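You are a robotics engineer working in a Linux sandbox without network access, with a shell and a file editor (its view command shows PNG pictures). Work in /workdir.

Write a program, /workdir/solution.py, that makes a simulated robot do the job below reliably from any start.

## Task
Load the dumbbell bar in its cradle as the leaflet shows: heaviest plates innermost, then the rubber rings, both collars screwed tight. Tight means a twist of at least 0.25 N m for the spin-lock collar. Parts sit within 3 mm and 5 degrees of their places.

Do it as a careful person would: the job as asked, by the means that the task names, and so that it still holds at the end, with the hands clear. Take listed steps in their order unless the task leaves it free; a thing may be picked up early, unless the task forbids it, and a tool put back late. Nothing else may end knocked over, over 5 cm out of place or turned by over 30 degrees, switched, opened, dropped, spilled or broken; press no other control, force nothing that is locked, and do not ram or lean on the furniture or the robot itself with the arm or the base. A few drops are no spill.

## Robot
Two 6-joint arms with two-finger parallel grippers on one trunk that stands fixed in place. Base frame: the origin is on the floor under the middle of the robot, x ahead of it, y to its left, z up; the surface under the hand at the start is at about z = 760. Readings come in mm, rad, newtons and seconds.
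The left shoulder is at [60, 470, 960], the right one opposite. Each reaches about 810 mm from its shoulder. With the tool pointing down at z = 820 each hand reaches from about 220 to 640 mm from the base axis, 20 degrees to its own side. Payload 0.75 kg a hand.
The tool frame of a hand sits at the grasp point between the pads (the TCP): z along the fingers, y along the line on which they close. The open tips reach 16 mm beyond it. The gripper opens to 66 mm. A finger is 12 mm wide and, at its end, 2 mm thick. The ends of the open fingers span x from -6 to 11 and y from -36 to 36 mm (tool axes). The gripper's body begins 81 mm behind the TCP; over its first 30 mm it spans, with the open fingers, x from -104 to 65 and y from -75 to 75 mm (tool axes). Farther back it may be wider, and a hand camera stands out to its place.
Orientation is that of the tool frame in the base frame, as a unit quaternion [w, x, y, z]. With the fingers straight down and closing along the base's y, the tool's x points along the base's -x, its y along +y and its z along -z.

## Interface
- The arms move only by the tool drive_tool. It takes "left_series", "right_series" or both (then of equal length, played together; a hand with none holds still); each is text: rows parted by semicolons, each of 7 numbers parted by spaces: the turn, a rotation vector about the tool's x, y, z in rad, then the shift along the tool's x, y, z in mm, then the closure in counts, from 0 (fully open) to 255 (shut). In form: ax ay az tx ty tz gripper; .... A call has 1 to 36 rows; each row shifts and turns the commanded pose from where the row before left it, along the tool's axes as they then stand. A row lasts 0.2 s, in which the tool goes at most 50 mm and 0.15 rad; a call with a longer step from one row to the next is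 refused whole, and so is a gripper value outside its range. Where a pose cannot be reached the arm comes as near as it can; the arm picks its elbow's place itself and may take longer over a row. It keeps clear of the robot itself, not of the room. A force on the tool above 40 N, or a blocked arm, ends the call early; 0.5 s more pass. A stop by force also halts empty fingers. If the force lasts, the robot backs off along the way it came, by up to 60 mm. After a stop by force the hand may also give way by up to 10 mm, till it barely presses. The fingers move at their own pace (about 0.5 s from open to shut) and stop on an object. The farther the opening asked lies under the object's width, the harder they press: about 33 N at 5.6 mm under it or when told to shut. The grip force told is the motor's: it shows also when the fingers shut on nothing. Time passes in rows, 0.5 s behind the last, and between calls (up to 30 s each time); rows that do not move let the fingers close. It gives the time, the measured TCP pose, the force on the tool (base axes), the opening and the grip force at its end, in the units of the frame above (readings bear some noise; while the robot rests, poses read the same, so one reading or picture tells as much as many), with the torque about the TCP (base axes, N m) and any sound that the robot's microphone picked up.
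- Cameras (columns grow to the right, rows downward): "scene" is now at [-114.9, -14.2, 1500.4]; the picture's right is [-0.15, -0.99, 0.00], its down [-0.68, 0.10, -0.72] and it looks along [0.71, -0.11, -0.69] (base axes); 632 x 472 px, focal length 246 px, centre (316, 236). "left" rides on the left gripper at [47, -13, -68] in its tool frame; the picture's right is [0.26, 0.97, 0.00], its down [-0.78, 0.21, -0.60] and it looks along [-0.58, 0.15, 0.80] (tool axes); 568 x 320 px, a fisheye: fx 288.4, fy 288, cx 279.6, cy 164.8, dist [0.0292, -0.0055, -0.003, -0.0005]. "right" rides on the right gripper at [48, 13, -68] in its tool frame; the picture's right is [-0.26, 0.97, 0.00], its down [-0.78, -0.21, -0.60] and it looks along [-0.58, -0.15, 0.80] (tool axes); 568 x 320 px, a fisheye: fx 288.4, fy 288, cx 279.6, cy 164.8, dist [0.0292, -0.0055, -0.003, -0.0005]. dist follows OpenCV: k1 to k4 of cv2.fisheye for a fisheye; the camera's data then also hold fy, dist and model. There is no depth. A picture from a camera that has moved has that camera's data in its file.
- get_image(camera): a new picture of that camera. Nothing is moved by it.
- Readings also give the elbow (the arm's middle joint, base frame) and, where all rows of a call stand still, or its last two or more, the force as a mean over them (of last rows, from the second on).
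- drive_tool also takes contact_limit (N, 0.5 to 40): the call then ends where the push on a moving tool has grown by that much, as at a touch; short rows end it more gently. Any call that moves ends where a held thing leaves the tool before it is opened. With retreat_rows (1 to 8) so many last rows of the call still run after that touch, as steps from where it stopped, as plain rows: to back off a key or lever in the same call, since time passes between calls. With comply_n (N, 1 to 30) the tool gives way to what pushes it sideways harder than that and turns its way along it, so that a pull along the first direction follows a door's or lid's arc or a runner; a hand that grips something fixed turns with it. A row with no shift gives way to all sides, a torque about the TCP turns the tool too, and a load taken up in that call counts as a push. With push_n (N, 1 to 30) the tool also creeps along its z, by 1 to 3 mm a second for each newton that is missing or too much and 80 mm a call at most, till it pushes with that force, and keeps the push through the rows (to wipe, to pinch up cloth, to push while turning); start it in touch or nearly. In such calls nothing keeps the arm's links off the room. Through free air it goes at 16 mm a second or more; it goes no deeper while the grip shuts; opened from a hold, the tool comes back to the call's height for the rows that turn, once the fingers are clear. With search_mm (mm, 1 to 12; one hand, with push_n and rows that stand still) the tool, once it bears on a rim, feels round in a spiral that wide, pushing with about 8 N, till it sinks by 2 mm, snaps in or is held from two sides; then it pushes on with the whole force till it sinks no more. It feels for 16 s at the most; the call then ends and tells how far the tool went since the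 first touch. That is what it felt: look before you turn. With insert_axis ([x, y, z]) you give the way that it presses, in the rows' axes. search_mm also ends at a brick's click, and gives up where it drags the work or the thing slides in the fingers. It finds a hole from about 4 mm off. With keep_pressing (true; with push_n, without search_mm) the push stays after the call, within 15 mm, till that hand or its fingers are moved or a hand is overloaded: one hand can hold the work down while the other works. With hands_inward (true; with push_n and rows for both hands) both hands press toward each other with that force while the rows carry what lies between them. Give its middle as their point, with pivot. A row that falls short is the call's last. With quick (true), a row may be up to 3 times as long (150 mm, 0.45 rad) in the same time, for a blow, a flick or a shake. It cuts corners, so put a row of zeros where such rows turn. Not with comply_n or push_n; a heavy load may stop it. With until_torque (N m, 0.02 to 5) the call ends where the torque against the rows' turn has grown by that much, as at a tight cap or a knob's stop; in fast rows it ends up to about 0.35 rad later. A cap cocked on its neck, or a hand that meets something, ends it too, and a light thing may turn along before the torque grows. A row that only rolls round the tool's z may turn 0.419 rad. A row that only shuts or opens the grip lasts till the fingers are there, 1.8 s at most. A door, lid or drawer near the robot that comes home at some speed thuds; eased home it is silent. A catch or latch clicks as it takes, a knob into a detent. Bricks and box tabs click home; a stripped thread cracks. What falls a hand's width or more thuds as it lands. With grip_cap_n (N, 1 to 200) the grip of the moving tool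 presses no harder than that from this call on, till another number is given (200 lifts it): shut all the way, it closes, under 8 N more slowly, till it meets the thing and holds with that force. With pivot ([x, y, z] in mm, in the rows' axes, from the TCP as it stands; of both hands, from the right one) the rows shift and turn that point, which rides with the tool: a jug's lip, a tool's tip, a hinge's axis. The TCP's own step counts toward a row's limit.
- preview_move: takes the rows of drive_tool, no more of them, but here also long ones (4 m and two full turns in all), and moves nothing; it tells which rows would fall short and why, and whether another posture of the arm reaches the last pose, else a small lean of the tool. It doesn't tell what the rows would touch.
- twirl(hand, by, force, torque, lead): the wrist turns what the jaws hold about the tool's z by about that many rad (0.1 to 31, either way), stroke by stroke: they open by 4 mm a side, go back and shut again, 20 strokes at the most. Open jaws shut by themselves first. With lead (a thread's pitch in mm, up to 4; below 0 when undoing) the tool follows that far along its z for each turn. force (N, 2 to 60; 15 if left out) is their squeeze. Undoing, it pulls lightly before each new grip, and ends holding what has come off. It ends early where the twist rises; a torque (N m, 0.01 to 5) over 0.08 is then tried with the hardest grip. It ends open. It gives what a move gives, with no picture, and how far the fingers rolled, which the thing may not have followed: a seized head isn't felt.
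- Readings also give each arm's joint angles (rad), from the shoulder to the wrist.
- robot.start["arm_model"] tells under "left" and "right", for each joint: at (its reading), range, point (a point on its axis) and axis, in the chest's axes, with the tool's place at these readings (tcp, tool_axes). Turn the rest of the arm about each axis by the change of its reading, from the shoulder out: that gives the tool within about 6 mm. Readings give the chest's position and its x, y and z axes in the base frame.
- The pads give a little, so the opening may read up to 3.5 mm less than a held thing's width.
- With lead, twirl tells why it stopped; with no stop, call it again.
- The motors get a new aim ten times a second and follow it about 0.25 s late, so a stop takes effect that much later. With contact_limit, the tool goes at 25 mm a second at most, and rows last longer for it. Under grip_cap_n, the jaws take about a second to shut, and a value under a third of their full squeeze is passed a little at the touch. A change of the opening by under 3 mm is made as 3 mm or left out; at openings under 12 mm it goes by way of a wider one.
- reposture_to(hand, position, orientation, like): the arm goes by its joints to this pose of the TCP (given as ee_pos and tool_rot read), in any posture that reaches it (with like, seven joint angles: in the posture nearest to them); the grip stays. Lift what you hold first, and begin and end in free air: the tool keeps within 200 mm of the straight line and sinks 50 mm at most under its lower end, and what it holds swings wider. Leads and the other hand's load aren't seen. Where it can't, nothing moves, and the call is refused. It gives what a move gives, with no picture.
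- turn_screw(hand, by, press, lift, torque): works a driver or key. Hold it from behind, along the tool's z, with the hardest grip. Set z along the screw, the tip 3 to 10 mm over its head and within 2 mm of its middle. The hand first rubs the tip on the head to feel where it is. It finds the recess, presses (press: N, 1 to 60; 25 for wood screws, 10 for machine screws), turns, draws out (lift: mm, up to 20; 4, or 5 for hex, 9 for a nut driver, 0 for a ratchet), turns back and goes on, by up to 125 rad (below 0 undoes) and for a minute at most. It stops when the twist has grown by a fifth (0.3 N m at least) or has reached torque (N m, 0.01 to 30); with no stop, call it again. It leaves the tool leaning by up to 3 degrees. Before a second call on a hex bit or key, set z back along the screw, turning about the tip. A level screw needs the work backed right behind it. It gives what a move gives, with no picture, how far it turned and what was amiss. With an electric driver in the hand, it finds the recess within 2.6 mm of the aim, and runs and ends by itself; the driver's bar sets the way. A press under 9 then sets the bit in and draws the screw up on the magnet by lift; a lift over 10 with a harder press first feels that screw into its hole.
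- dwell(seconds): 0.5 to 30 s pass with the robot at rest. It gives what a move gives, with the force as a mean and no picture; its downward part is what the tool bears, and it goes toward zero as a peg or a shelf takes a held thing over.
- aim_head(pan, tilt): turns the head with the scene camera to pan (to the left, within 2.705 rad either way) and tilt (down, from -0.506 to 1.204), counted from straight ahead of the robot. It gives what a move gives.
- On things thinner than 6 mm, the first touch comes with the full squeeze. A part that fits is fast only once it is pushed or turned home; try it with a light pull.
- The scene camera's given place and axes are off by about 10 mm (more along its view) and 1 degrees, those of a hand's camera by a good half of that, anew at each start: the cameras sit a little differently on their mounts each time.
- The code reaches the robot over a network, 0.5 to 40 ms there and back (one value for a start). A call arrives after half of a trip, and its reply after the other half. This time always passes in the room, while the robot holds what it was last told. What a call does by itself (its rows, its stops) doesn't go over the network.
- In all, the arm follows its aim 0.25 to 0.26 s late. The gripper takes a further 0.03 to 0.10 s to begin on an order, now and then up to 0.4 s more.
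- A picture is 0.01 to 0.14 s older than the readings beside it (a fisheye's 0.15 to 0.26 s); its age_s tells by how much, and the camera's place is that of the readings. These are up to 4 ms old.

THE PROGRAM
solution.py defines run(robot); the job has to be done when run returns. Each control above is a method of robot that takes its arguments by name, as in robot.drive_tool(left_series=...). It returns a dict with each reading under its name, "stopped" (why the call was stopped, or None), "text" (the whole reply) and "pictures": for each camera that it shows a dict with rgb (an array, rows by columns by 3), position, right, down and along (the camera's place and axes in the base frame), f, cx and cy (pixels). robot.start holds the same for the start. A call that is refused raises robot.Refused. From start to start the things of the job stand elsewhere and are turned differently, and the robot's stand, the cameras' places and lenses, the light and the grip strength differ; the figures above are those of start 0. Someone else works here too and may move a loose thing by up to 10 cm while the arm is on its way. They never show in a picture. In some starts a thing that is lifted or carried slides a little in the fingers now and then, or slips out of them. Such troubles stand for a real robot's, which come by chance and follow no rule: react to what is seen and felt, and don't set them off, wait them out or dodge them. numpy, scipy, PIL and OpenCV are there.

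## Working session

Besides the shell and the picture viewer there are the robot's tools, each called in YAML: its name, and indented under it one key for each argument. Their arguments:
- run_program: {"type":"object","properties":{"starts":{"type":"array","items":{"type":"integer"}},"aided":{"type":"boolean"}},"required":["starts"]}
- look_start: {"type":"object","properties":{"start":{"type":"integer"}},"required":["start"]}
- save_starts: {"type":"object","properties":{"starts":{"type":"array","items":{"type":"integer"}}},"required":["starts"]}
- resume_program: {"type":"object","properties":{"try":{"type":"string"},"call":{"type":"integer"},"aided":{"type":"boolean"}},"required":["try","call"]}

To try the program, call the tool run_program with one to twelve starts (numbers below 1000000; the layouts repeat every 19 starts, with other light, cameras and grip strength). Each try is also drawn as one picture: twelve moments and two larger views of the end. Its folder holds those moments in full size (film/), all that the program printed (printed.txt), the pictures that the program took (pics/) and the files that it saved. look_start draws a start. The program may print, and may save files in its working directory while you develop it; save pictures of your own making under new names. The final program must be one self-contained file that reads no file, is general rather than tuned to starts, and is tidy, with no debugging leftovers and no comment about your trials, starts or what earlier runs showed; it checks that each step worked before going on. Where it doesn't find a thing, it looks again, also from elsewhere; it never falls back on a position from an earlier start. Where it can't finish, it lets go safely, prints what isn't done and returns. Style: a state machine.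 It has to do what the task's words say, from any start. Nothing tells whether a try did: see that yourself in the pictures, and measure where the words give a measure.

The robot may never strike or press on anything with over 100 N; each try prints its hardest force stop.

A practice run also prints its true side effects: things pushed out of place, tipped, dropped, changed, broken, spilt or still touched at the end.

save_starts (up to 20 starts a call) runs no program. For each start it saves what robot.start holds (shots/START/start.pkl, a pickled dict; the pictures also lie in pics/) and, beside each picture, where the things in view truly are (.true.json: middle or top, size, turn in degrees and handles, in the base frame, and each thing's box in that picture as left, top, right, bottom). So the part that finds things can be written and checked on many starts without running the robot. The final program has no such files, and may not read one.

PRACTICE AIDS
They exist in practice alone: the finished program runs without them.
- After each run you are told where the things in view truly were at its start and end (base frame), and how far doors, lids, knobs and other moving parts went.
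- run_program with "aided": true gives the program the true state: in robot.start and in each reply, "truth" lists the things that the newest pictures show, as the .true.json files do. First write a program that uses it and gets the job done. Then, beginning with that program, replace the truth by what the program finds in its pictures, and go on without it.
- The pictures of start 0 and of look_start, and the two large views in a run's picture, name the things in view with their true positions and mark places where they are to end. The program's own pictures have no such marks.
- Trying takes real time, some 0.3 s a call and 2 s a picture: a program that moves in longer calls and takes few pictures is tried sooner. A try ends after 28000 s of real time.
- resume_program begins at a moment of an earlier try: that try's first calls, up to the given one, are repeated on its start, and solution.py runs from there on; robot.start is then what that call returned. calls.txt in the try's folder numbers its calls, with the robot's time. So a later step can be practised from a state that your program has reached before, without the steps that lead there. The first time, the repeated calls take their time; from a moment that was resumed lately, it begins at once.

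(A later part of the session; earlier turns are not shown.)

```bash
cd /workdir; cat dev/p2_things.py dev/p3a_fit.py
```

```text
# ---------------------------------------------------------------- the things of the job

BAR_HALF = 148.0          # from the bar's middle to either tip
BAR_RADIUS = 12.5
HOLE = 13.5               # radius of the hole in a plate or ring
FLANGE = 75.0             # from the bar's middle to the face that the first plate rests on
THREAD_START = 140.0      # where a collar's middle stops sliding and has to be turned
THREAD_PITCH = 2.0
TABLE = 760.0
BAR_HEIGHT = TABLE + 90.0
HOLDER_FLOOR = TABLE + 9.0


@dataclass(frozen=True)
class Kind:
    name: str
    look: str
    radius: float
    thickness: float
    mass: float           # kg
    spot: tuple           # where its middle sits in the tool frame when it is held
    home: float           # its middle's distance from the bar's middle when loaded
    short: float          # how far from home the fingers have to let go of it
    support: float = 0.5  # how much of its outline a picture has to bear out


RED = Kind("1 kg plate", "red", 64.0, 10.0, 1.0, (18, 0, 40), 80.0, 2.0)
BLUE = Kind("0.75 kg plate", "blue", 56.5, 10.0, 0.75, (16, 0, 35), 90.0, 27.0)
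YELLOW = Kind("0.5 kg plate", "yellow", 46.5, 10.0, 0.5, (10, 0, 33), 100.0, 24.0)
GREEN = Kind("0.25 kg plate", "green", 34.0, 10.0, 0.25, (4, 0, 33), 110.0, 20.0)
RING = Kind("rubber ring", "black", 24.5, 5.0, 0.01, (3, 0, 32), 117.5, 16.0, 0.6)
COLLAR = Kind("collar", "chrome", 27.5, 20.0, 0.15, (-3.5, 0, 3.5), 130.0, 8.0, 0.56)
PLATES = (RED, BLUE, YELLOW, GREEN)
ORDER = (*PLATES, RING, COLLAR)


@dataclass
class Part:
    """A loose part as last seen; its normal points away from the bar's middle."""
    kind: Kind
    centre: np.ndarray
    normal: np.ndarray

    def well_held(self):
        """Whether a part given in the tool frame is held surely and with its hole free."""
        x, _, z = self.centre
        fingertips = np.hypot(max(abs(x - 3) - 5, 0), z - 16)
        return (norm(self.centre - self.kind.spot) < 10
                and (self.kind is COLLAR or HOLE < fingertips < self.kind.radius - 3))


@dataclass
class End:
    """One end of the bar with the arm that serves it; tip and axis are as that arm's camera sees them."""
    arm: Arm
    side: int
    outward: np.ndarray = None
    tip: np.ndarray = None
    axis: np.ndarray = None
    roll: float = 0.0                               # how far its collar is turned
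    waiting: dict = field(default_factory=dict)     # kind -> Part still in the holder
    loaded: dict = field(default_factory=dict)      # kind -> its middle's distance from the bar's middle

    @property
    def outermost(self):
        return next(reversed(self.loaded), None)

    @property
    def slack(self):
        """How far the outermost part is from home."""
        return self.loaded[self.outermost] - self.outermost.home if self.loaded else 0.0

    def point(self, distance):
        """The point on the bar's axis at that distance from its middle."""
        return self.tip + self.outward * (distance - BAR_HALF)

    def distance(self, point):
        return BAR_HALF + (point - self.tip) @ self.outward

    def close_up(self):
        """Where the outermost part has been pushed against others, these have gone along."""
        limit = np.inf
        for kind in reversed(self.loaded):
            self.loaded[kind] = max(min(self.loaded[kind], limit - kind.thickness / 2), kind.home)
            limit = self.loaded[kind] - kind.thickness / 2

    def bears(self, point):
        """Whether a thing seen about there is part of the bar's load."""
        return self.distance(point) < BAR_HALF + 10 and norm(across(point - self.tip, self.outward)[:2]) < 70

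    def note_row(self, plates):
        """Note plates seen in the holder; the parts not yet seen are presumed in the middle of their row."""
        if not plates:
            return
        inner, outer = (pick(plates, key=lambda plate: self.distance(plate.centre)).centre for pick in (min, max))
        row = across(outer - inner, UP)
        normal = unit(row) if norm(row) > 80 else self.outward
        for kind in ORDER:
            middle = across(inner + outer, UP) / 2 + UP * (HOLDER_FLOOR + kind.radius)
            self.waiting.setdefault(kind, Part(kind, middle, normal))
        self.waiting.update({plate.kind: Part(plate.kind, plate.centre, normal) for plate in plates})


class Cell:
    """The robot, with its newest readings."""

    def __init__(self, robot):
        self.robot, self.reply = robot, robot.start

    def call(self, control, **arguments):
        try:
            self.reply = getattr(self.robot, control)(**arguments)
        except self.robot.Refused as refusal:
            raise Trouble(f"{control} was refused: {refusal}") from refusal
        return self.reply

    def picture(self, camera):
        return self.robot.get_image(camera=camera)["pictures"][camera]


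# ---------------------------------------------------------------- fitting outlines to pictures

HUES = {"red": (357, 10, 0.45), "blue": (222, 18, 0.4), "yellow": (46, 7, 0.7), "green": (128, 30, 0.35)}
SAMPLE = 0.5              # pixels between the samples along an outline's normal


def ramp(values, low, high):
    return np.clip((values - low) / (high - low), 0, 1)


class View:
    """A picture with its camera."""

    def __init__(self, picture):
        self.rgb = np.asarray(picture["rgb"], np.float32)
        self.origin = np.array(picture["position"], float)
        self.axes = Rotation.from_matrix([picture[key] for key in ("right", "down", "along")]).as_matrix()
        self.focal = np.array([picture["f"], picture.get("fy", picture["f"])])
        self.centre = np.array([picture["cx"], picture["cy"]]) - 0.5
        self.lens = np.array(picture["dist"], float) if picture.get("model") == "fisheye" else None
        self.blocked = np.zeros(self.rgb.shape[:2], np.uint8)
        hue, saturation, value = cv2.split(cv2.cvtColor(cv2.GaussianBlur(self.rgb, (0, 0), 0.7), cv2.COLOR_RGB2HSV))
        value /= np.percentile(value, 85)
        wooden = (np.abs(hue - 35) < 15) & (saturation > 0.12) & (value > 0.6)
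        wood = np.median(saturation[wooden]) if wooden.any() else 0.35
        paleness = np.where(np.abs(hue - 35) < 30, ramp(-saturation / wood, -0.7, -0.4), ramp(-saturation, -0.4, -0.3))
        self.likeness = {"black": ramp(-value, -0.5, -0.25) * ramp(-saturation * value, -0.14, -0.07),
                         "chrome": (paleness * ramp(value, 0.2, 0.35)).astype(np.float32)}
        for colour, (middle, width, least) in HUES.items():
            self.likeness[colour] = (ramp(-np.abs((hue - middle + 180) % 360 - 180), -1.6 * width, -width)
                                     * ramp(saturation, least - 0.15, least) * ramp(saturation * value, 0.03, 0.08))

    def project(self, points):
        local = (points - self.origin) @ self.axes.T
        if self.lens is None:
            return self.centre + self.focal * local[..., :2] / np.maximum(local[..., 2:], 1.0)
        radius = np.linalg.norm(local[..., :2], axis=-1, keepdims=True) + 1e-9
        angle = np.arctan2(radius, local[..., 2:])
        bent = angle * np.polyval([*self.lens[::-1], 1.0], np.minimum(angle, 1.4) ** 2)
        return self.centre + self.focal * local[..., :2] * bent / radius

    def ray(self, pixel):
        flat = (pixel - self.centre) / self.focal
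        if self.lens is None:
            return unit([*flat, 1.0]) @ self.axes
        angle = norm(flat) / np.polyval([*self.lens[::-1], 1.0], norm(flat) ** 2)
        return np.r_[flat / (norm(flat) + 1e-9) * np.sin(angle), np.cos(angle)] @ self.axes

    def patches(self, look, height, size):
        """Where things at that height stand, if they are the patches of that look that are about `size` across."""
        mask = ((self.likeness[look] > 0.25) & (self.blocked == 0)).astype(np.uint8)
        mask = cv2.morphologyEx(mask, cv2.MORPH_CLOSE, np.ones((5, 5), np.uint8))
        _, _, boxes, middles = cv2.connectedComponentsWithStats(mask)
        places = []
        for box, middle in zip(boxes[1:], middles[1:]):
            ray = self.ray(middle)
            distance = (height - self.origin[2]) / min(ray[2], -0.1)
            if 0.45 < max(box[2:4]) * distance / self.focal[0] / size < 1.7:
                places.append(self.origin + ray * distance)
        return places

    def block(self, shapes):
        """Leave out the part of the picture that these shapes cover."""
        for shape in shapes:
            self.blocked |= shape.cover(self, self.project(shape.points(shape.outline(self))))

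    def shows(self, pixels):
        within = ((pixels >= 2) & (pixels < np.array(self.rgb.shape[1::-1]) - 3)).all(axis=-1)
        return within & (self.sample(self.blocked, pixels.reshape(len(pixels), -1, 2)) == 0).reshape(within.shape)

    @staticmethod
    def sample(image, pixels):
        return cv2.remap(image, pixels.astype(np.float32), None, cv2.INTER_LINEAR, borderMode=cv2.BORDER_REPLICATE)


@dataclass
class Solid:
    """A convex solid, given by its corners. It hides what is listed after it, but for a window."""
    corners: np.ndarray
    look: str = None          # a colour, "metal" or "thread"; None if its outline is not to be fitted
    window: np.ndarray = None
    half = 0.0

    def outline(self, view):
        """Its outline as blends of neighbouring corners, evenly spaced in the picture."""
        rays = self.corners - view.origin
        rays /= np.linalg.norm(rays, axis=1, keepdims=True)
        flat = rays @ turn_onto(UP, unit(rays.mean(axis=0)))
        flat = (flat[:, :2] / np.maximum(flat[:, 2:], 0.05)).astype(np.float32)
        hull = cv2.convexHull(flat, returnPoints=False)[:, 0]
        after = np.roll(hull, -1)
        ends = np.r_[0, np.cumsum(np.linalg.norm(rays[hull] - rays[after], axis=1))] * view.focal[0]
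        marks = np.linspace(0, ends[-1], max(int(ends[-1] / 4), 32), endpoint=False)
        index = np.searchsorted(ends, marks, side="right") - 1
        return hull[index], after[index], ((marks - ends[index]) / np.diff(ends)[index])[:, None]

    def points(self, outline):
        first, second, share = outline
        return self.corners[first] * (1 - share) + self.corners[second] * share

    def cover(self, view, pixels):
        mask = np.zeros(view.rgb.shape[:2], np.uint8)
        cv2.fillPoly(mask, [np.clip(pixels, -2000, 2000).round().astype(np.int32)], 255)
        if self.window is not None:
            cv2.fillPoly(mask, [view.project(self.window).round().astype(np.int32)], 0)
        return cv2.dilate(mask, np.ones((5, 5), np.uint8))


@dataclass
class Curve:
    """A line on a surface: any "metal" edge, or the middle of a bright "rib" that reaches `half` to either side."""
    corners: np.ndarray
    look: str = "metal"
    half: np.ndarray = 0.0

    def outline(self, view):
        return slice(None)

    def points(self, outline):
        return self.corners

    def cover(self, view, pixels):
        return np.uint8(0)


def evidence_along(view, look, pixels, normals, offsets, half):
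    """For each outline pixel and each offset along its outward normal: how well the picture fits there, 0 to 1."""
    spots = pixels[:, None] + normals[:, None] * offsets[:, None]
    tangents = normals[:, None, ::-1] * [1, -1]

    def strips(places):
        sides = np.linspace(-8, 8, 11) if look == "thread" else (-1.5, 0, 1.5)
        return np.log(np.array([view.sample(view.rgb, places + tangents * side) for side in sides]) + 25)

    def gradient(places):
        return gaussian_filter1d(strips(places).mean(axis=0), 0.8 / SAMPLE, axis=1, order=1) / SAMPLE

    if look == "rib":
        rise, fall = (np.maximum(side * gradient(spots - side * (normals * half)[:, None]), 0) for side in (1, -1))
        slope = np.sqrt((rise * fall).sum(axis=2))
    else:
        slope = np.linalg.norm(gradient(spots), axis=2)
    crest = slope * np.exp(-30 * (1 - slope / (maximum_filter1d(slope, 5, axis=1) + 1e-6)))
    evidence = crest / (crest + 0.08) * ramp(slope, 0.01, 0.03) * view.shows(spots)
    if look in ("metal", "chrome", "rib"):
        evidence *= slope / (maximum_filter1d(slope, 17, axis=1) + 1e-6)
    if look == "thread":
        inside = ramp(np.abs(np.diff(strips(spots).mean(axis=3), axis=0)).mean(axis=0), 0.02, 0.06)
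    elif look in view.likeness:
        inside = view.sample(view.likeness[look], spots)
    else:
        return evidence
    drop = correlate1d(inside, np.r_[np.ones(6), np.zeros(7), -np.ones(6)] / 6, axis=1, mode="nearest")
    if look == "chrome":
        return evidence * (0.35 + 0.65 * ramp(drop, 0.05, 0.5))
    return evidence * (0.2 + 0.8 * ramp(drop, 0.05, 0.5)) * ramp(drop, -0.4, -0.1)


def trace(view, build, values, spread, reach):
    """For each visible outline pixel: how far it moves per unit of each spread, its evidence, and its look."""
    if DEBUG is not None: DEBUG.clear()
    nudged = [build(values + 0.01 * row) for row in np.diag(spread)]
    offsets = np.arange(-reach, reach + SAMPLE / 2, SAMPLE)
    hidden = np.zeros(view.rgb.shape[:2], np.uint8)
    slopes, evidence, looks = [np.zeros((0, len(values)))], [np.zeros((0, len(offsets)))], []
    for number, shape in enumerate(build(values)):
        outline = shape.outline(view)
        pixels = view.project(shape.points(outline))
        seen = view.shows(pixels) & (view.sample(hidden, pixels[None])[0] == 0)
        if shape.look and seen.any():
            normals = np.gradient(pixels, axis=0)[:, ::-1] * [1, -1]
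            normals /= np.linalg.norm(normals, axis=1, keepdims=True) + 1e-9
            moved = np.array([view.project(other[number].points(outline)) - pixels for other in nudged])
            slopes.append((moved * normals).sum(axis=2).T[seen] * 100)
            half = np.linalg.norm(view.project(shape.points(outline) + shape.half) - pixels, axis=1, keepdims=True)
            evidence.append(evidence_along(view, shape.look, pixels[seen], normals[seen], offsets, half[seen]))
            looks += [shape.look] * seen.sum()
            if DEBUG is not None: DEBUG.append(pixels[seen])
        hidden |= shape.cover(view, pixels)
    return np.vstack(slopes), np.vstack(evidence), np.array(looks)


@dataclass
class Fit:
    values: np.ndarray
    merit: float = -np.inf
    hits: np.ndarray = None   # per visible outline pixel: whether the picture bears it out
    looks: np.ndarray = None

    def support(self, *looks):
        """The share of the visible outline (of these looks) that the picture bears out."""
        hits = self.hits[np.isin(self.looks, looks)] if looks else self.hits
        return hits.sum() / (len(hits) + 3)


def improve(view, build, spread, values, reach, blurs):
    """Scatter a swarm of guesses round the values, rank them and pull them onto the nearest edges, at each blur."""
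    slopes, evidence, looks = trace(view, build, values, spread, reach)
    if len(looks) < 12:
        return Fit(values, -np.inf, np.zeros(len(looks), bool), looks)
    state, identity, dice = values / spread, np.eye(len(spread)), np.random.default_rng(0)
    rows, offsets = np.arange(len(looks)), np.arange(evidence.shape[1]) * SAMPLE - reach

    def look_up(table, steps):
        columns = np.rint((steps @ slopes.T + reach) / SAMPLE).astype(np.int32)
        return table[rows, np.clip(columns, 0, len(offsets) - 1)]

    def merit(mass, steps):
        return 0.25 * look_up(np.log1p(mass / 0.03), steps).sum(axis=1) - 0.5 * ((state + steps) ** 2).sum(axis=1)

    steps = np.zeros((1, len(spread)))
    for blur in blurs:
        mass, moment = (gaussian_filter1d(table, blur / SAMPLE, axis=1, mode="constant") * blur
                        for table in (evidence, evidence * offsets))
        fineness = np.linalg.cholesky(identity + slopes.T @ slopes / len(looks) / (2.2 * blur) ** 2)
        scatter = dice.standard_normal((700, len(spread))) @ np.linalg.inv(fineness)
        guesses = steps[dice.integers(len(steps), size=len(scatter))] + scatter
        steps = np.vstack([steps, guesses[np.argsort(-merit(mass, guesses))[:40]]])
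        for _ in range(4):
            near = look_up(mass, steps)
            weights = near / (near + 0.03) * 0.25 / blur ** 2
            stiffness = (weights[:, None, :] * slopes.T) @ slopes + identity
            pull = (weights * look_up(moment, steps) / (near + 1e-6)) @ slopes - state
            steps = np.linalg.solve(stiffness, pull[..., None])[..., 0]
        steps = steps[np.argsort(-merit(mass, steps))]
        steps = steps[np.sort(np.unique(np.rint(steps @ fineness * 2), axis=0, return_index=True)[1])[:10]]
    return Fit((state + steps[0]) * spread, merit(mass, steps)[0], look_up(mass, steps)[0] > 0.04, looks)


def fit_outlines(view, build, spread):
    """The values, each within about its spread of zero, at which the shapes build(values) best fit the picture.

    The first three values shift the shapes; where they may be far off, several starts are tried.
    """
    spread = np.asarray(spread, float)
    starts = [row * side for row in np.diag(spread)[:3] for side in (1, -1) if row.max() > 2.5]
    fits = []
    for start in [0 * spread, *starts]:
        rough = improve(view, build, spread, start, 28, (4.5, 3, 2, 1.3))
        fits.append(improve(view, build, spread, rough.values, 12, (2, 1.3, 0.9)))
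    return improve(view, build, spread, max(fits, key=lambda fit: fit.merit).values, 6, (1.0, 0.8))
```

```bash
cd /workdir; cat dev/p3b_looks.py dev/p3c_eyes.py
```

```text
# ---------------------------------------------------------------- how the things look

RIB_PITCH = 6.34          # of the rings that stand for the thread
ROUND = np.linspace(0, 2 * np.pi, 48, endpoint=False)


def square_axes(axis):
    """A level direction and an upward one, both square to the axis."""
    level = unit(np.cross(axis, UP))
    return level, np.cross(level, axis)


def circle(centre, axis, radius, angles=ROUND):
    level, upward = square_axes(axis)
    return centre + (radius * np.cos(angles))[:, None] * level + (radius * np.sin(angles))[:, None] * upward


def drum(centre, axis, radius, thickness, bevel=1.2):
    half = thickness / 2
    profile = ((-half, radius - bevel), (bevel - half, radius), (half - bevel, radius), (half, radius - bevel))
    return np.vstack([circle(centre + axis * along, axis, size) for along, size in profile])


def displaced(centre, axis, values):
    """A centre and an axis after a shift (first three values) and a tilt (next two)."""
    level, upward = square_axes(axis)
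    return centre + values[:3], unit(axis + values[3] * level + values[4] * upward)


def facing(view, centre, axis, radius):
    """The angle round an axis that faces the camera, and how far to either side a cylinder's mantle shows."""
    level, upward = square_axes(axis)
    toward = view.origin - centre
    return np.arctan2(toward @ upward, toward @ level), np.arccos(min(radius / norm(across(toward, axis)), 1))


FINGER_END = ((16, (-1.8, 7.8), (0, 2)), (-25, (-17, 15.6), (4.3, 21.4)))
FINGER_ROOT = ((-14, (-13, 14), (2.5, 17)), (-30, (-20, 19), (3, 36)), (-60, (-25, 22), (3, 48)))


def finger_corners(sections, width):
    """The corners of both fingers in the tool frame, from their spans in x and y at some z."""
    return [np.array([(x, side * (width / 2 + y), z) for z, xs, ys in sections for x in xs for y in ys])
            for side in (1, -1)]


def part_shapes(view, kind, centre, axis, roll=0.0):
    """The shapes of a part; its axis points away from the bar's middle."""
    if kind is not COLLAR:
        face = centre + axis * np.sign((view.origin - centre) @ axis) * kind.thickness / 2
        nearest, sweep = facing(view, centre, axis, kind.radius)
        rim = circle(face, axis, kind.radius - 1.2, nearest + np.linspace(-sweep, sweep, 30))
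        return [Curve(circle(face, axis, HOLE, ROUND[::2])), Curve(rim, "metal" if sweep > 0.5 else None),
                Solid(drum(centre, axis, kind.radius, kind.thickness), kind.look)]
    angles = np.linspace(0, 2 * np.pi, 84, endpoint=False)
    star = circle(centre, axis, 25.3 - 2.35 * np.cos(6 * (angles - roll)), angles)
    sides = np.cross(axis, np.roll(star, -1, axis=0) - np.roll(star, 1, axis=0))
    rays = view.origin - star
    shown = (sides * rays).sum(axis=1) / np.linalg.norm(sides, axis=1) / np.linalg.norm(rays, axis=1)
    star = star + axis * (3.0 - 4.6 * np.tanh(8 * shown))[:, None]
    near, far = (circle(centre + axis * along, axis, 13.0) for along in (10, -10))
    return [Curve(near, kind.look), Curve(star, kind.look), Solid(star, window=near), Curve(far), Solid(star, window=far)]


def tip_shapes(view, tip, axis, free, girth):
    """The shapes of the bare length `free` at the bar's tip."""
    front, sweep = facing(view, tip, axis, BAR_RADIUS)
    end_on = unit(view.origin - tip) @ axis
    face = front + np.linspace(-1, 1, 36) * (1.5 + 1.55 * ramp(end_on, 0, 0.1))
    shapes = [Curve(circle(tip, axis, 10.5, face)),
              Curve(circle(tip, axis, 5.8, ROUND[::2]), "metal" if end_on > 0.4 else None),
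              Curve(circle(tip - axis * 2, axis, BAR_RADIUS), "metal" if end_on > 0.8 else None)]
    for depth in RIB_PITCH * np.arange(1, 11):
        rib = circle(tip - axis * depth, axis, BAR_RADIUS, front + np.linspace(-0.7, 0.7, 11) * sweep)
        shapes.append(Curve(rib, "rib" if depth < free - 2 and end_on < 0.8 else None, axis * 1.45))
    for side in (1, -1):
        flank = circle(tip, axis, 12.0 + girth, np.array([front + side * sweep]))
        flank = flank - axis * np.linspace(free - 4, 4, 30)[::side, None]
        shapes.append(Curve(flank, "thread" if free > 15 and end_on < 0.8 else None))
    return shapes + [Solid(drum(tip - axis * free / 2, axis, BAR_RADIUS, free))]


def bar_shapes(view, tip, axis, loaded, girth=0.0, roll=0.0):
    """The shapes of one end of the bar with its load (kind -> distance), as seen from beyond its tip."""
    def at(distance):
        return tip + axis * (distance - BAR_HALF)

    covered = max([FLANGE] + [distance + kind.thickness / 2 for kind, distance in loaded.items()])
    shapes = tip_shapes(view, tip, axis, max(BAR_HALF - covered, 3.0), girth)
    for kind, distance in reversed(loaded.items()):
        if kind is COLLAR:
            bore, star, cover, _, _ = part_shapes(view, kind, at(distance), axis, roll)
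            shapes = [bore, star] + shapes + [Solid(cover.corners)]
        else:
            shapes += part_shapes(view, kind, at(distance) - UP * 0.8, axis)
    return shapes + [Solid(drum(at(FLANGE - 4), axis, 21.5, 8.0), "metal")]


def cradle_shapes(view, middle, axis):
    """The shapes of the cradle under a bar with that middle, nearest first."""
    frame = np.array([axis, *square_axes(axis)])

    def block(along, width, height):
        corners = np.array([(a, w, h) for a in along for w in (-width, width) for h in height])
        return Solid(middle + corners @ frame, "black")

    toward = np.sign((view.origin - middle) @ axis)
    posts = [block((side * 55, side * 66), 24.5, (-73, 14)) for side in (toward, -toward)]
    return [Solid(drum(middle, axis, 14.0, 2 * FLANGE)), *posts, block((-66, 66), 80, (-90, -73))]


# ---------------------------------------------------------------- finding the things

class HandView(View):
    """A hand camera's picture, placed by where the camera really sits on the hand."""

    def __init__(self, picture, given, true, width):
        super().__init__(picture)
        self.tool = self.axes.T @ given[1]
        self.tcp = self.origin - self.tool @ given[0]
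        self.origin, self.axes = self.tcp + self.tool @ true[0], true[1] @ self.tool.T
        self.fingers = [Solid(self.tcp + corners @ self.tool.T)
                        for sections in (FINGER_END, FINGER_ROOT) for corners in finger_corners(sections, width)]


def fit_part(view, part, spread, tilt):
    """The part as the picture shows it near its presumed pose, and the picture's support for that."""
    def build(values):
        return part_shapes(view, part.kind, *displaced(part.centre, part.normal, values), values[5])

    fit = fit_outlines(view, build, [*np.broadcast_to(spread, 3), *np.broadcast_to(tilt, 2), 0.06])
    return Part(part.kind, *displaced(part.centre, part.normal, fit.values)), fit.support(part.kind.look)


def search_part(view, end, part, reach):
    """The part of that kind that stands upright in this end's holder within `reach` of where it was, or None."""
    kind = part.kind
    places = [place for place in view.patches(kind.look, HOLDER_FLOOR + kind.radius, 2 * kind.radius)
              if norm((place - part.centre)[:2]) < reach and end.distance(place) > 0 and not end.bears(place)]
    places.sort(key=lambda place: norm(place - part.centre))
    if kind is COLLAR:
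        places = [place + part.normal * along for place in places[:3] for along in (0, 15)]
    fits = [fit_part(view, Part(kind, place, part.normal), (9, 9, 6), (0.08, 0.03)) for place in places[:6]]
    found, support = max(fits, key=lambda fit: fit[1], default=(None, 0.0))
    return found if support > kind.support else None


class Eyes:
    """Keeps what is known of the things up to date from pictures; raises Trouble where it cannot see them."""

    def __init__(self, cell):
        self.cell, self.mounts = cell, {}

    def calibrate(self, arm):
        """Find where a hand's camera really sits, from the outlines of the fingers."""
        errors = []
        for opening in (30, 48, 66):
            arm.jaws(opening)
            view, (tcp, tool) = View(self.cell.picture(arm.name)), arm.pose()
            view.origin, view.axes = origin, axes = tool.T @ (view.origin - tcp), view.axes @ tool

            def build(values):
                return [Solid((corners - origin) @ rotation(values[3:]).T + origin + values[:3], "black")
                        for corners in finger_corners(FINGER_END, arm.width)]

            fit = fit_outlines(view, build, [5, 4, 7, 0.008, 0.008, 0.008])
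            if fit.support() > 0.45:
                errors.append(fit.values)
        if not errors:
            raise Trouble(f"the {arm.name} camera does not show the fingers")
        shift, turn = np.median(errors, axis=0).reshape(2, 3)
        self.mounts[arm.name] = (origin, axes), (origin - shift @ rotation(turn), axes @ rotation(turn))

    def look(self, arm):
        view = HandView(self.cell.picture(arm.name), *self.mounts[arm.name], arm.width)
        view.block(view.fingers)
        return view

    def survey(self, ends):
        """Place the bar and the plates roughly, by the head's camera."""
        view, left = View(self.cell.picture("scene")), np.array([0.0, 1.0, 0.0])
        best, middle, axis = 0.35, None, None
        for place in view.patches("black", TABLE + 25, 180):
            place[2] = BAR_HEIGHT
            fit = fit_outlines(view, lambda values: cradle_shapes(view, *displaced(place, left, values)),
                               [15, 15, 4, 0.1, 0.01])
            if fit.support() > best:
                best, (middle, axis) = fit.support(), displaced(place, left, fit.values)
        if middle is None:
            raise Trouble("the head's camera does not show the cradle")
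        for end in ends:
            end.outward = end.axis = unit(across(axis, UP)) * end.side
            end.tip = middle + end.outward * BAR_HALF
            plates = [search_part(view, end, Part(kind, end.point(BAR_HALF + 100), end.outward), 400)
                      for kind in PLATES if kind not in end.loaded]
            end.note_row([plate for plate in plates if plate])

    def find(self, end, part):
        """Look for a part in its holder from afar; gives None if it does not show."""
        return search_part(self.look(end.arm), end, part, 190)

    def refine(self, end, part, spread, tilt):
        """Look at a part in its holder from near by."""
        found, support = fit_part(self.look(end.arm), part, spread, tilt)
        if support < part.kind.support:
            raise Trouble(f"the {end.arm.name} {part.kind.name} is no longer where it was")
        return found

    @staticmethod
    def fit_held(view, held):
        """Fit a held part, given and found in the tool frame; it may have slid down in the fingers."""
        kind, fingers, down = held.kind, view.blocked, unit(view.tool.T @ -UP * [1, 0, 1])
        view.blocked = fingers if kind is COLLAR else np.zeros_like(fingers)
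        tilt = 0.05 if kind is COLLAR else 0.012
        best, found = 0.45, None
        for slid in (0, 8, 16, 24, 32):
            def pose(values):
                return displaced(view.tcp + view.tool @ (held.centre + down * slid + values[:3]),
                                 view.tool @ held.normal, np.r_[ORIGIN, values[3:]])

            fit = fit_outlines(view, lambda values: part_shapes(view, kind, *pose(values), values[5]),
                               [3.0, 0.6, 3.0, tilt, tilt, 0.06])
            if fit.support() > best:
                best, found = fit.support(), Part(kind, *pose(fit.values))
            if best > 0.52:
                break
        view.blocked = fingers
        if found is None:
            raise Trouble(f"the {kind.name} is not to be seen in the hand")
        view.block(part_shapes(view, kind, found.centre, found.normal)[2:])
        return Part(kind, view.tool.T @ (found.centre - view.tcp), view.tool.T @ found.normal)

    @staticmethod
    def fit_bar(view, end, spread, slack, cradle=False):
        """Fit one end of the bar; its load may have moved along it by about `slack`."""
        def pose(values):
            loaded = {kind: distance + moved for (kind, distance), moved in zip(end.loaded.items(), values[7:])}
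            return *displaced(end.tip, end.axis, values), loaded

        def build(values):
            tip, axis, loaded = pose(values)
            shapes = bar_shapes(view, tip, axis, loaded, values[5], end.roll + values[6])
            return shapes + (cradle_shapes(view, tip - axis * BAR_HALF, axis) if cradle else [])

        tilt = min(0.008 * spread, 0.05)
        fit = fit_outlines(view, build, [*[spread] * 3, tilt, tilt, 0.3, 0.1, *np.broadcast_to(slack, len(end.loaded))])
        if fit.support() < 0.5:
            raise Trouble(f"the {end.arm.name} end of the bar is not where it was")
        end.tip, end.axis, end.loaded = pose(fit.values)
        return fit
```

```bash
cd /workdir; cat dev/p4_job.py
```

```text
# ---------------------------------------------------------------- the job

FINGERTIPS = np.array([-1.8, 0.0, 16.0])    # the edge that leads when both fingers push
GAP = 4.0                 # between a part and the bar's tip before it is fed on
PLAY = 0.8                # left between plates; the collar takes it up
STROKE = 2 * np.pi / 3    # two lobes of the collar
SNUG, TIGHT = 0.2, 0.45   # N m as read, which includes about 0.1 N m of the wrist's own friction
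TRIES = 6                 # troubles borne in one step


class Job:
    """The state machine. Each state is a method that returns the name of the next one."""

    def __init__(self, robot):
        self.cell = Cell(robot)
        self.eyes = Eyes(self.cell)
        self.ends = [End(Arm(self.cell, "left"), 1), End(Arm(self.cell, "right"), -1)]
        self.steps = [(end, kind) for kind in ORDER for end in self.ends]
        self.end, self.kind = self.steps[0]
        self.held = None      # the part in the hand, in the tool frame
        self.line = None      # where its middle is fed from, and the tool's axes for that
        self.troubles, self.trouble = 0, None
        self.state = "wake"

    def advance(self):
        try:
            return getattr(self, self.state)()
        except Trouble as trouble:
            self.troubles, self.trouble = self.troubles + 1, trouble
            print(f"Trouble in {self.state}: {trouble}")
            return "recover" if self.troubles <= TRIES else "give_up"

    @property
    def arm(self):
        return self.end.arm

    @property
    def part(self):
        """The step's part as last seen in its holder."""
        if self.kind not in self.end.waiting:
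            raise Trouble(f"the {self.arm.name} holder has not been found")
        return self.end.waiting[self.kind]

    # -- moves that several states share

    def pitch_for(self, places, axis, spot, best=36):
        """The side grip, with the pitch nearest to `best`, in which the arm reaches these places with a bent wrist."""
        for pitch in sorted(range(5, 55, 5), key=lambda degrees: abs(degrees - best)):
            tool = side_grip(axis, pitch)
            joints = [self.arm.chain.inverse(place, tool, self.arm.chain.zero, spot) for place in places]
            if all(q is not None and q[4] > 0.5 and abs(q[3]) < 1.3 for q in joints):
                return tool
        raise Trouble(f"the {self.arm.name} arm cannot reach {np.round(places[-1])}")

    @staticmethod
    def rise(arm):
        """Take an empty hand up above all the things."""
        missing = TABLE + 200 - arm.pose()[0][2]
        if missing > 10:
            arm.shift(UP * missing)

    def park(self, end):
        self.rise(end.arm)
        place = np.array([300.0, end.side * 400.0, TABLE + 300])
        if norm(end.arm.pose()[0] - place) > 30:
            end.arm.move(place, side_grip(np.array([0.0, 1.0, 0.0]), 0), pace=38)

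    def slide(self, spot, tool, origin, direction, length, force, most):
        """Push from origin till `length` is covered or `most` newtons move nothing; gives the way covered."""
        arm, step = self.arm, 3.0
        covered = (arm.pose(spot)[0] - origin) @ direction
        for _ in range(50):
            if covered > length - 0.5 or force > most:
                break
            step = min(step, length - covered, max(length - covered - 2.0, 1.0))
            arm.press(origin + direction * (covered + step), tool, spot, direction * max(force, 0.01))
            before, covered = covered, (arm.pose(spot)[0] - origin) @ direction
            gain = covered - before
            if gain < max(0.8, 0.5 * step):
                force += max(1.0, 0.35 * force)
            elif gain > step + 2.0:
                force = max(force - 1.0, 0.0)
            step = float(np.clip(gain * 1.5, 0.5, 7.0))
        return covered

    def feel_in(self, origin, tool):
        """Rub the held part round on the bar's tip till it sinks on; gives the origin of the line on which it did."""
        arm, inward = self.arm, -self.end.outward
        ahead = np.cross(inward, UP)
        arm.press(origin + inward * (GAP + 1.0), tool, arm.spot, inward * 0.01)
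        for count in range(22):
            radius, angle = 1.05 * np.sqrt(max(count - 1, 0)), 2.4 * count
            line = origin + radius * (ahead * np.cos(angle) + UP * np.sin(angle))
            covered = (arm.pose(arm.spot)[0] - origin) @ inward
            arm.press(line + inward * (covered + 1.5), tool, arm.spot, inward * (1.5 if count < 2 else 3.0))
            way = arm.pose(arm.spot)[0] - origin
            if way @ inward > GAP + 5.5:
                return origin + across(way, inward)
        raise Trouble(f"the {self.kind.name} does not go onto the bar")

    def check_hold(self):
        """Feel and see how the part sits in the fingers; gives the picture."""
        if not self.gripping():
            raise Trouble(f"the {self.kind.name} has left the fingers")
        view = self.eyes.look(self.arm)
        self.held = self.eyes.fit_held(view, self.held)
        self.arm.spot = self.held.centre
        if not self.held.well_held():
            raise Trouble(f"the {self.kind.name} has slid in the fingers")
        return view

    def gripping(self):
        low, high = (44, 57) if self.kind is COLLAR else (self.kind.thickness - 3.5, self.kind.thickness + 3)
        return low < self.arm.width < high

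    def let_go(self):
        """Open the fingers and draw them back the way they came."""
        arm, kind = self.arm, self.kind
        arm.weight, arm.spot, self.held = 0.0, ORIGIN, None
        arm.relax()
        arm.jaws(66 if kind is COLLAR else max(kind.thickness + 8, arm.width))
        arm.shift(-arm.pose()[1][:, 2] * (kind.radius + 25), pace=15)

    def see_bar(self, spread, slack, cradle=False):
        """Look at the bar's end with an empty hand, and check that its outermost part is on it."""
        end = self.end
        fit = self.eyes.fit_bar(self.eyes.look(self.arm), end, spread, slack, cradle)
        if end.loaded and fit.support(end.outermost.look) < 0.35:
            raise Trouble(f"the {end.outermost.name} does not show on the bar")

    # -- states: finding the way about

    def wake(self):
        for end in self.ends:
            end.arm.anchor()
            self.park(end)
            self.eyes.calibrate(end.arm)
        return "survey"

    def survey(self):
        pan, tilt = ((0.0, 0.8), (0.0, 0.65), (0.3, 0.8), (-0.3, 0.8), (0.0, 1.0))[self.troubles % 5]
        self.cell.call("aim_head", pan=pan, tilt=tilt)
        self.eyes.survey(self.ends)
        return "sight_bar"

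    def sight_bar(self):
        arm, end = self.arm, self.end
        arm.jaws(66, wait=False)
        arm.move(end.point(BAR_HALF + 50) + UP * 105, fork_grip(end.outward, 10 + 5 * (self.troubles % 3)), pace=38)
        self.see_bar(12.0, 3.0, cradle=True)
        if end.outermost is COLLAR:
            return "take_collar"
        return "push" if self.kind in end.loaded or end.slack > 4.5 else "find"

    def find(self):
        arm, end, kind = self.arm, self.end, self.kind
        arm.jaws(66, wait=False)
        for along in (0, 0, 70, -70):
            centre, normal = self.part.centre + self.part.normal * along, self.part.normal
            height = TABLE + 200 - centre[2]
            if kind is COLLAR:
                arm.move(centre + UP * height + normal * 80, fork_grip(normal, 15), pace=38)
            else:
                axis = rotation(UP * -end.side * np.radians(25 + 10 * (self.troubles % 2))) @ normal * end.side
                place = centre + height * (UP - 0.65 * np.cross(axis, UP))
                arm.move(place, self.pitch_for([place], axis, ORIGIN, best=10), pace=38)
            found = self.eyes.find(end, self.part)
            if found:
                end.waiting[kind] = found
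                if norm(found.centre - centre) < 45:
                    return "grasp"
        raise Trouble(f"the {arm.name} {kind.name} is not to be seen")

    # -- states: fetching a part

    def grasp(self):
        arm, end, kind = self.arm, self.end, self.kind
        spot = np.array(kind.spot, float)
        if kind is COLLAR:
            hover, near = spot + [5, 0, 70], spot + [3, 0, 8]
            tool = fork_grip(self.part.normal, 30)
        else:
            hover, near = np.array([-5.0, end.side * 18.0, kind.radius + 50]), spot + [0, 0, 5]
            tool = self.pitch_for([self.part.centre], self.part.normal * end.side, spot)
            arm.jaws(kind.thickness + 28, wait=False)
        normal = tool.T @ self.part.normal
        arm.move(self.part.centre, tool, hover)
        end.waiting[kind] = self.eyes.refine(end, self.part, 6.0, 0.04)
        tool = turn_onto(tool @ normal, self.part.normal) @ tool
        if kind is not COLLAR:
            arm.move(self.part.centre, tool, np.array([spot[0] - 8, 0, kind.radius + 28]), pace=15)
        arm.move(self.part.centre, tool, near, pace=12)
        end.waiting[kind] = self.eyes.refine(end, self.part, 2.0, 0.015)
        arm.move(self.part.centre, tool, spot, pace=8, within=1.2)
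        arm.jaws(0)
        if not self.gripping():
            raise Trouble(f"the fingers missed the {kind.name}")
        self.held = Part(kind, spot, normal)
        return "lift"

    def lift(self):
        arm = self.arm
        arm.weight, arm.spot = self.kind.mass * 9.81, self.held.centre
        arm.shift(UP * 25, pace=8)
        self.check_hold()
        return "carry"

    def carry(self):
        arm, end, kind = self.arm, self.end, self.kind
        goal = end.point(BAR_HALF + kind.thickness / 2 + 40)
        if kind is COLLAR:
            tool = fork_grip(end.outward, 30)
        else:
            tool = self.pitch_for([goal, end.point(BAR_HALF - 25)], end.outward * end.side, arm.spot)
        self.travel(goal + UP * 4, tool)
        return "aim"

    def travel(self, goal, tool):
        """Carry the held part over the holder's rail and round the bar's tip, and lower it to a place."""
        arm, end = self.arm, self.end
        at = arm.pose(arm.spot)[0]
        if norm((goal - at)[:2]) > 60:
            height = HOLDER_FLOOR + self.kind.radius + 100
            beyond = max(end.distance(goal), end.distance(at))
            corners = [place + end.outward * (beyond - end.distance(place)) for place in (at, goal)]
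            for place, axes in ((at, None), (corners[0], None), (corners[1], tool), (goal, tool)):
                place = across(place, UP) + UP * height
                if norm(place - arm.pose(arm.spot)[0]) > 12:
                    arm.move(place, axes, arm.spot, pace=22)
        arm.move(goal, tool, arm.spot, pace=18)

    # -- states: putting it on the bar

    def aim(self):
        arm, end, kind = self.arm, self.end, self.kind
        for gap, spread, above in ((18.0, 9.0, 1.5), (GAP, 2.4, 0.0), (GAP, 2.0, 0.0)):
            self.eyes.fit_bar(self.check_hold(), end, spread, 1.0)
            at, tool = arm.pose(arm.spot)
            tool = turn_onto(tool @ self.held.normal, end.axis) @ tool
            along = (at - end.tip) @ end.axis
            origin = at - across(at - end.tip, end.axis) + end.outward * (gap + kind.thickness / 2 - along)
            self.line = origin, tool
            if norm(origin - at) > 1.0:
                arm.move(origin + UP * above, tool, arm.spot, pace=8, within=None if above else 1.0)
        return "thread"

    def thread(self):
        arm, end, kind = self.arm, self.end, self.kind
        origin, tool = self.line
        start = BAR_HALF + kind.thickness / 2 + GAP
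        length = start - kind.home - kind.short
        while arm.chain.inverse(origin - end.outward * (length + 10), tool, arm.q, arm.spot) is None and length > 20:
            length -= 3
        covered = self.slide(arm.spot, tool, self.feel_in(origin, tool), -end.outward, length, 1.0, 6.0)
        arm.relax()
        if start - covered > BAR_HALF - 4.5:
            raise Trouble(f"the {kind.name} does not go far enough onto the bar")
        end.loaded[kind], end.roll = start - covered, 0.0
        self.let_go()
        if kind is COLLAR:
            return "sight_bar"
        arm.shift(UP * 40 + end.outward * 50)
        return "push"

    def push(self):
        """Push the outermost part home with both fingertips astride the bar."""
        arm, end = self.arm, self.end
        kind, tool = end.outermost, fork_grip(end.outward, 45)
        arm.jaws(min(50, 1.6 * kind.radius), wait=False)
        arm.move(end.point(BAR_HALF + 45) + UP * 70, tool, FINGERTIPS)
        for attempt in range(4):
            arm.move(end.point(BAR_HALF + 25) + UP * 15, tool, FINGERTIPS, pace=20)
            self.see_bar(2.4 if attempt else 7.0, 3.0)
            if end.slack < PLAY + 1.0 + 0.4 * attempt:
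                break
            if attempt == 3:
                raise Trouble(f"the {kind.name} stays {end.slack:.0f} mm from its place")
            tool = fork_grip(end.axis, 45)
            origin = end.point(end.loaded[kind] + kind.thickness / 2 + 5) + UP * 4
            arm.move(origin, tool, FINGERTIPS, pace=10, within=2)
            weight = sum(other.mass * 9.81 for other, distance in end.loaded.items() if distance > other.home + 2.5)
            covered = self.slide(FINGERTIPS, tool, origin, -end.outward, 5 + end.slack - PLAY, 1.5,
                                 3 + 0.35 * weight + 2 * attempt)
            end.loaded[kind] -= max(covered - 5, 0)
            end.close_up()
        arm.shift(UP * 95 + end.outward * 20)
        return "step_done" if self.kind in end.loaded else "find"

    # -- states: screwing a collar

    def take_collar(self):
        arm, end = self.arm, self.end
        arm.move(end.point(BAR_HALF + 65) + UP * 100, fork_grip(end.outward, 45))
        arm.move(end.point(BAR_HALF + 65) + UP * 30, fork_grip(end.outward, 75), pace=15)
        arm.move(end.point(BAR_HALF + 40) + UP * 3, fork_grip(end.outward, 90), pace=10, within=2)
        self.see_bar(9.0, 1.5)
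        arm.move(end.point(end.loaded[COLLAR] + 30), fork_grip(end.axis, 90), pace=8, within=1.5)
        self.see_bar(2.4, 1.0)
        return "screw"

    def screw(self):
        arm, end = self.arm, self.end
        first = rotation([0, 0, -STROKE if end.side > 0 else 0.0])
        for stroke in range(24):
            arm.move(end.point(end.loaded[COLLAR] + 11), fork_grip(end.axis, 90) @ first, pace=8, within=1.0)
            if stroke % 3 == 0:
                self.see_bar(1.5, 1.0)
                arm.move(end.point(end.loaded[COLLAR] + 11), fork_grip(end.axis, 90) @ first, within=1.0)
            arm.jaws(0)
            if not self.gripping():
                raise Trouble("the fingers missed the collar")
            twist = self.turn_collar()
            arm.relax()
            arm.jaws(66)
            if twist >= TIGHT:
                self.see_bar(1.5, 1.0)
                if end.slack > 2.5:
                    raise Trouble(f"the collar is stiff {end.slack:.0f} mm from its place")
                arm.shift(end.outward * 55, pace=12)
                arm.move(end.point(BAR_HALF + 65) + UP * 30, fork_grip(end.outward, 75), pace=15)
                arm.move(end.point(BAR_HALF + 65) + UP * 110, fork_grip(end.outward, 45))
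                return "step_done"
        raise Trouble("the collar does not come tight")

    def turn_collar(self):
        """One stroke with the collar in the fingers, ended early once it is tight; gives the last twist."""
        arm, end = self.arm, self.end
        q, angle, twist = arm.q, 0.0, 0.0
        while angle < STROKE - 1e-6 and twist < TIGHT:
            angle = min(angle + (STROKE / 6 if twist < SNUG else STROKE / 15), STROKE)
            twist = arm.roll(q, angle, -end.outward * 2.5)
        level, upward = square_axes(end.axis)
        jaws = arm.pose()[1][:, 1]
        end.roll = np.arctan2(jaws @ upward, jaws @ level)
        end.loaded[COLLAR] = max(end.loaded[COLLAR] - THREAD_PITCH * angle / (2 * np.pi), COLLAR.home)
        end.close_up()
        return twist

    # -- states: ending a step, well or not

    def step_done(self):
        self.park(self.end)
        self.steps.pop(0)
        self.troubles = 0
        if not self.steps:
            print("Done: the bar is loaded and both collars are tight.")
            return None
        self.end, self.kind = self.steps[0]
        return "sight_bar"

    def recover(self):
        arm, end = self.arm, self.end
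        if self.held and self.gripping():
            self.back_off()
            return "carry" if self.held.well_held() and self.troubles % 3 else "put_back"
        if arm.pose()[0][2] < TABLE + 185:
            self.let_go()
        arm.weight, arm.spot, self.held = 0.0, ORIGIN, None
        self.park(end)
        arm.anchor()
        return "survey" if len(self.eyes.mounts) == len(self.ends) else "wake"

    def back_off(self):
        """Draw the held part off the bar, if it is on it or at its tip."""
        arm, end = self.arm, self.end
        at = arm.pose(arm.spot)[0]
        missing = BAR_HALF + self.kind.thickness / 2 + 30 - end.distance(at)
        if missing > 0 and norm(across(at - end.tip, end.outward)) < 40:
            arm.shift(end.outward * missing, pace=8)

    def put_back(self):
        """Stand the held part in its slot again."""
        arm, slot = self.arm, self.part
        tool = turn_onto(arm.pose()[1] @ self.held.normal, slot.normal) @ arm.pose()[1]
        if norm((arm.pose(arm.spot)[0] - slot.centre)[:2]) > 15:
            self.travel(slot.centre + UP * 50, tool)
        for aside in (0, 2, -2, 4, -4):
            height = (arm.pose(arm.spot)[0] - slot.centre)[2]
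            origin = slot.centre + slot.normal * aside + UP * height
            if self.slide(arm.spot, tool, origin, -UP, height + 2, 1.0, 8.0) > height - 4:
                break
        self.let_go()
        self.rise(arm)
        return "find" if self.troubles <= TRIES else "give_up"

    def give_up(self):
        if self.troubles <= TRIES + 2:
            self.troubles += 1
            if self.held and self.gripping():
                self.back_off()
                return "put_back"
            if self.arm.pose()[0][2] < TABLE + 185:
                self.let_go()
            self.park(self.end)
        print(f"Stopped, as {self.trouble}. Not done: "
              + ", ".join(f"{end.arm.name} {kind.name}" for end, kind in self.steps))
        return None


def run(robot):
    job = Job(robot)
    while job.state:
        job.state = job.advance()
```

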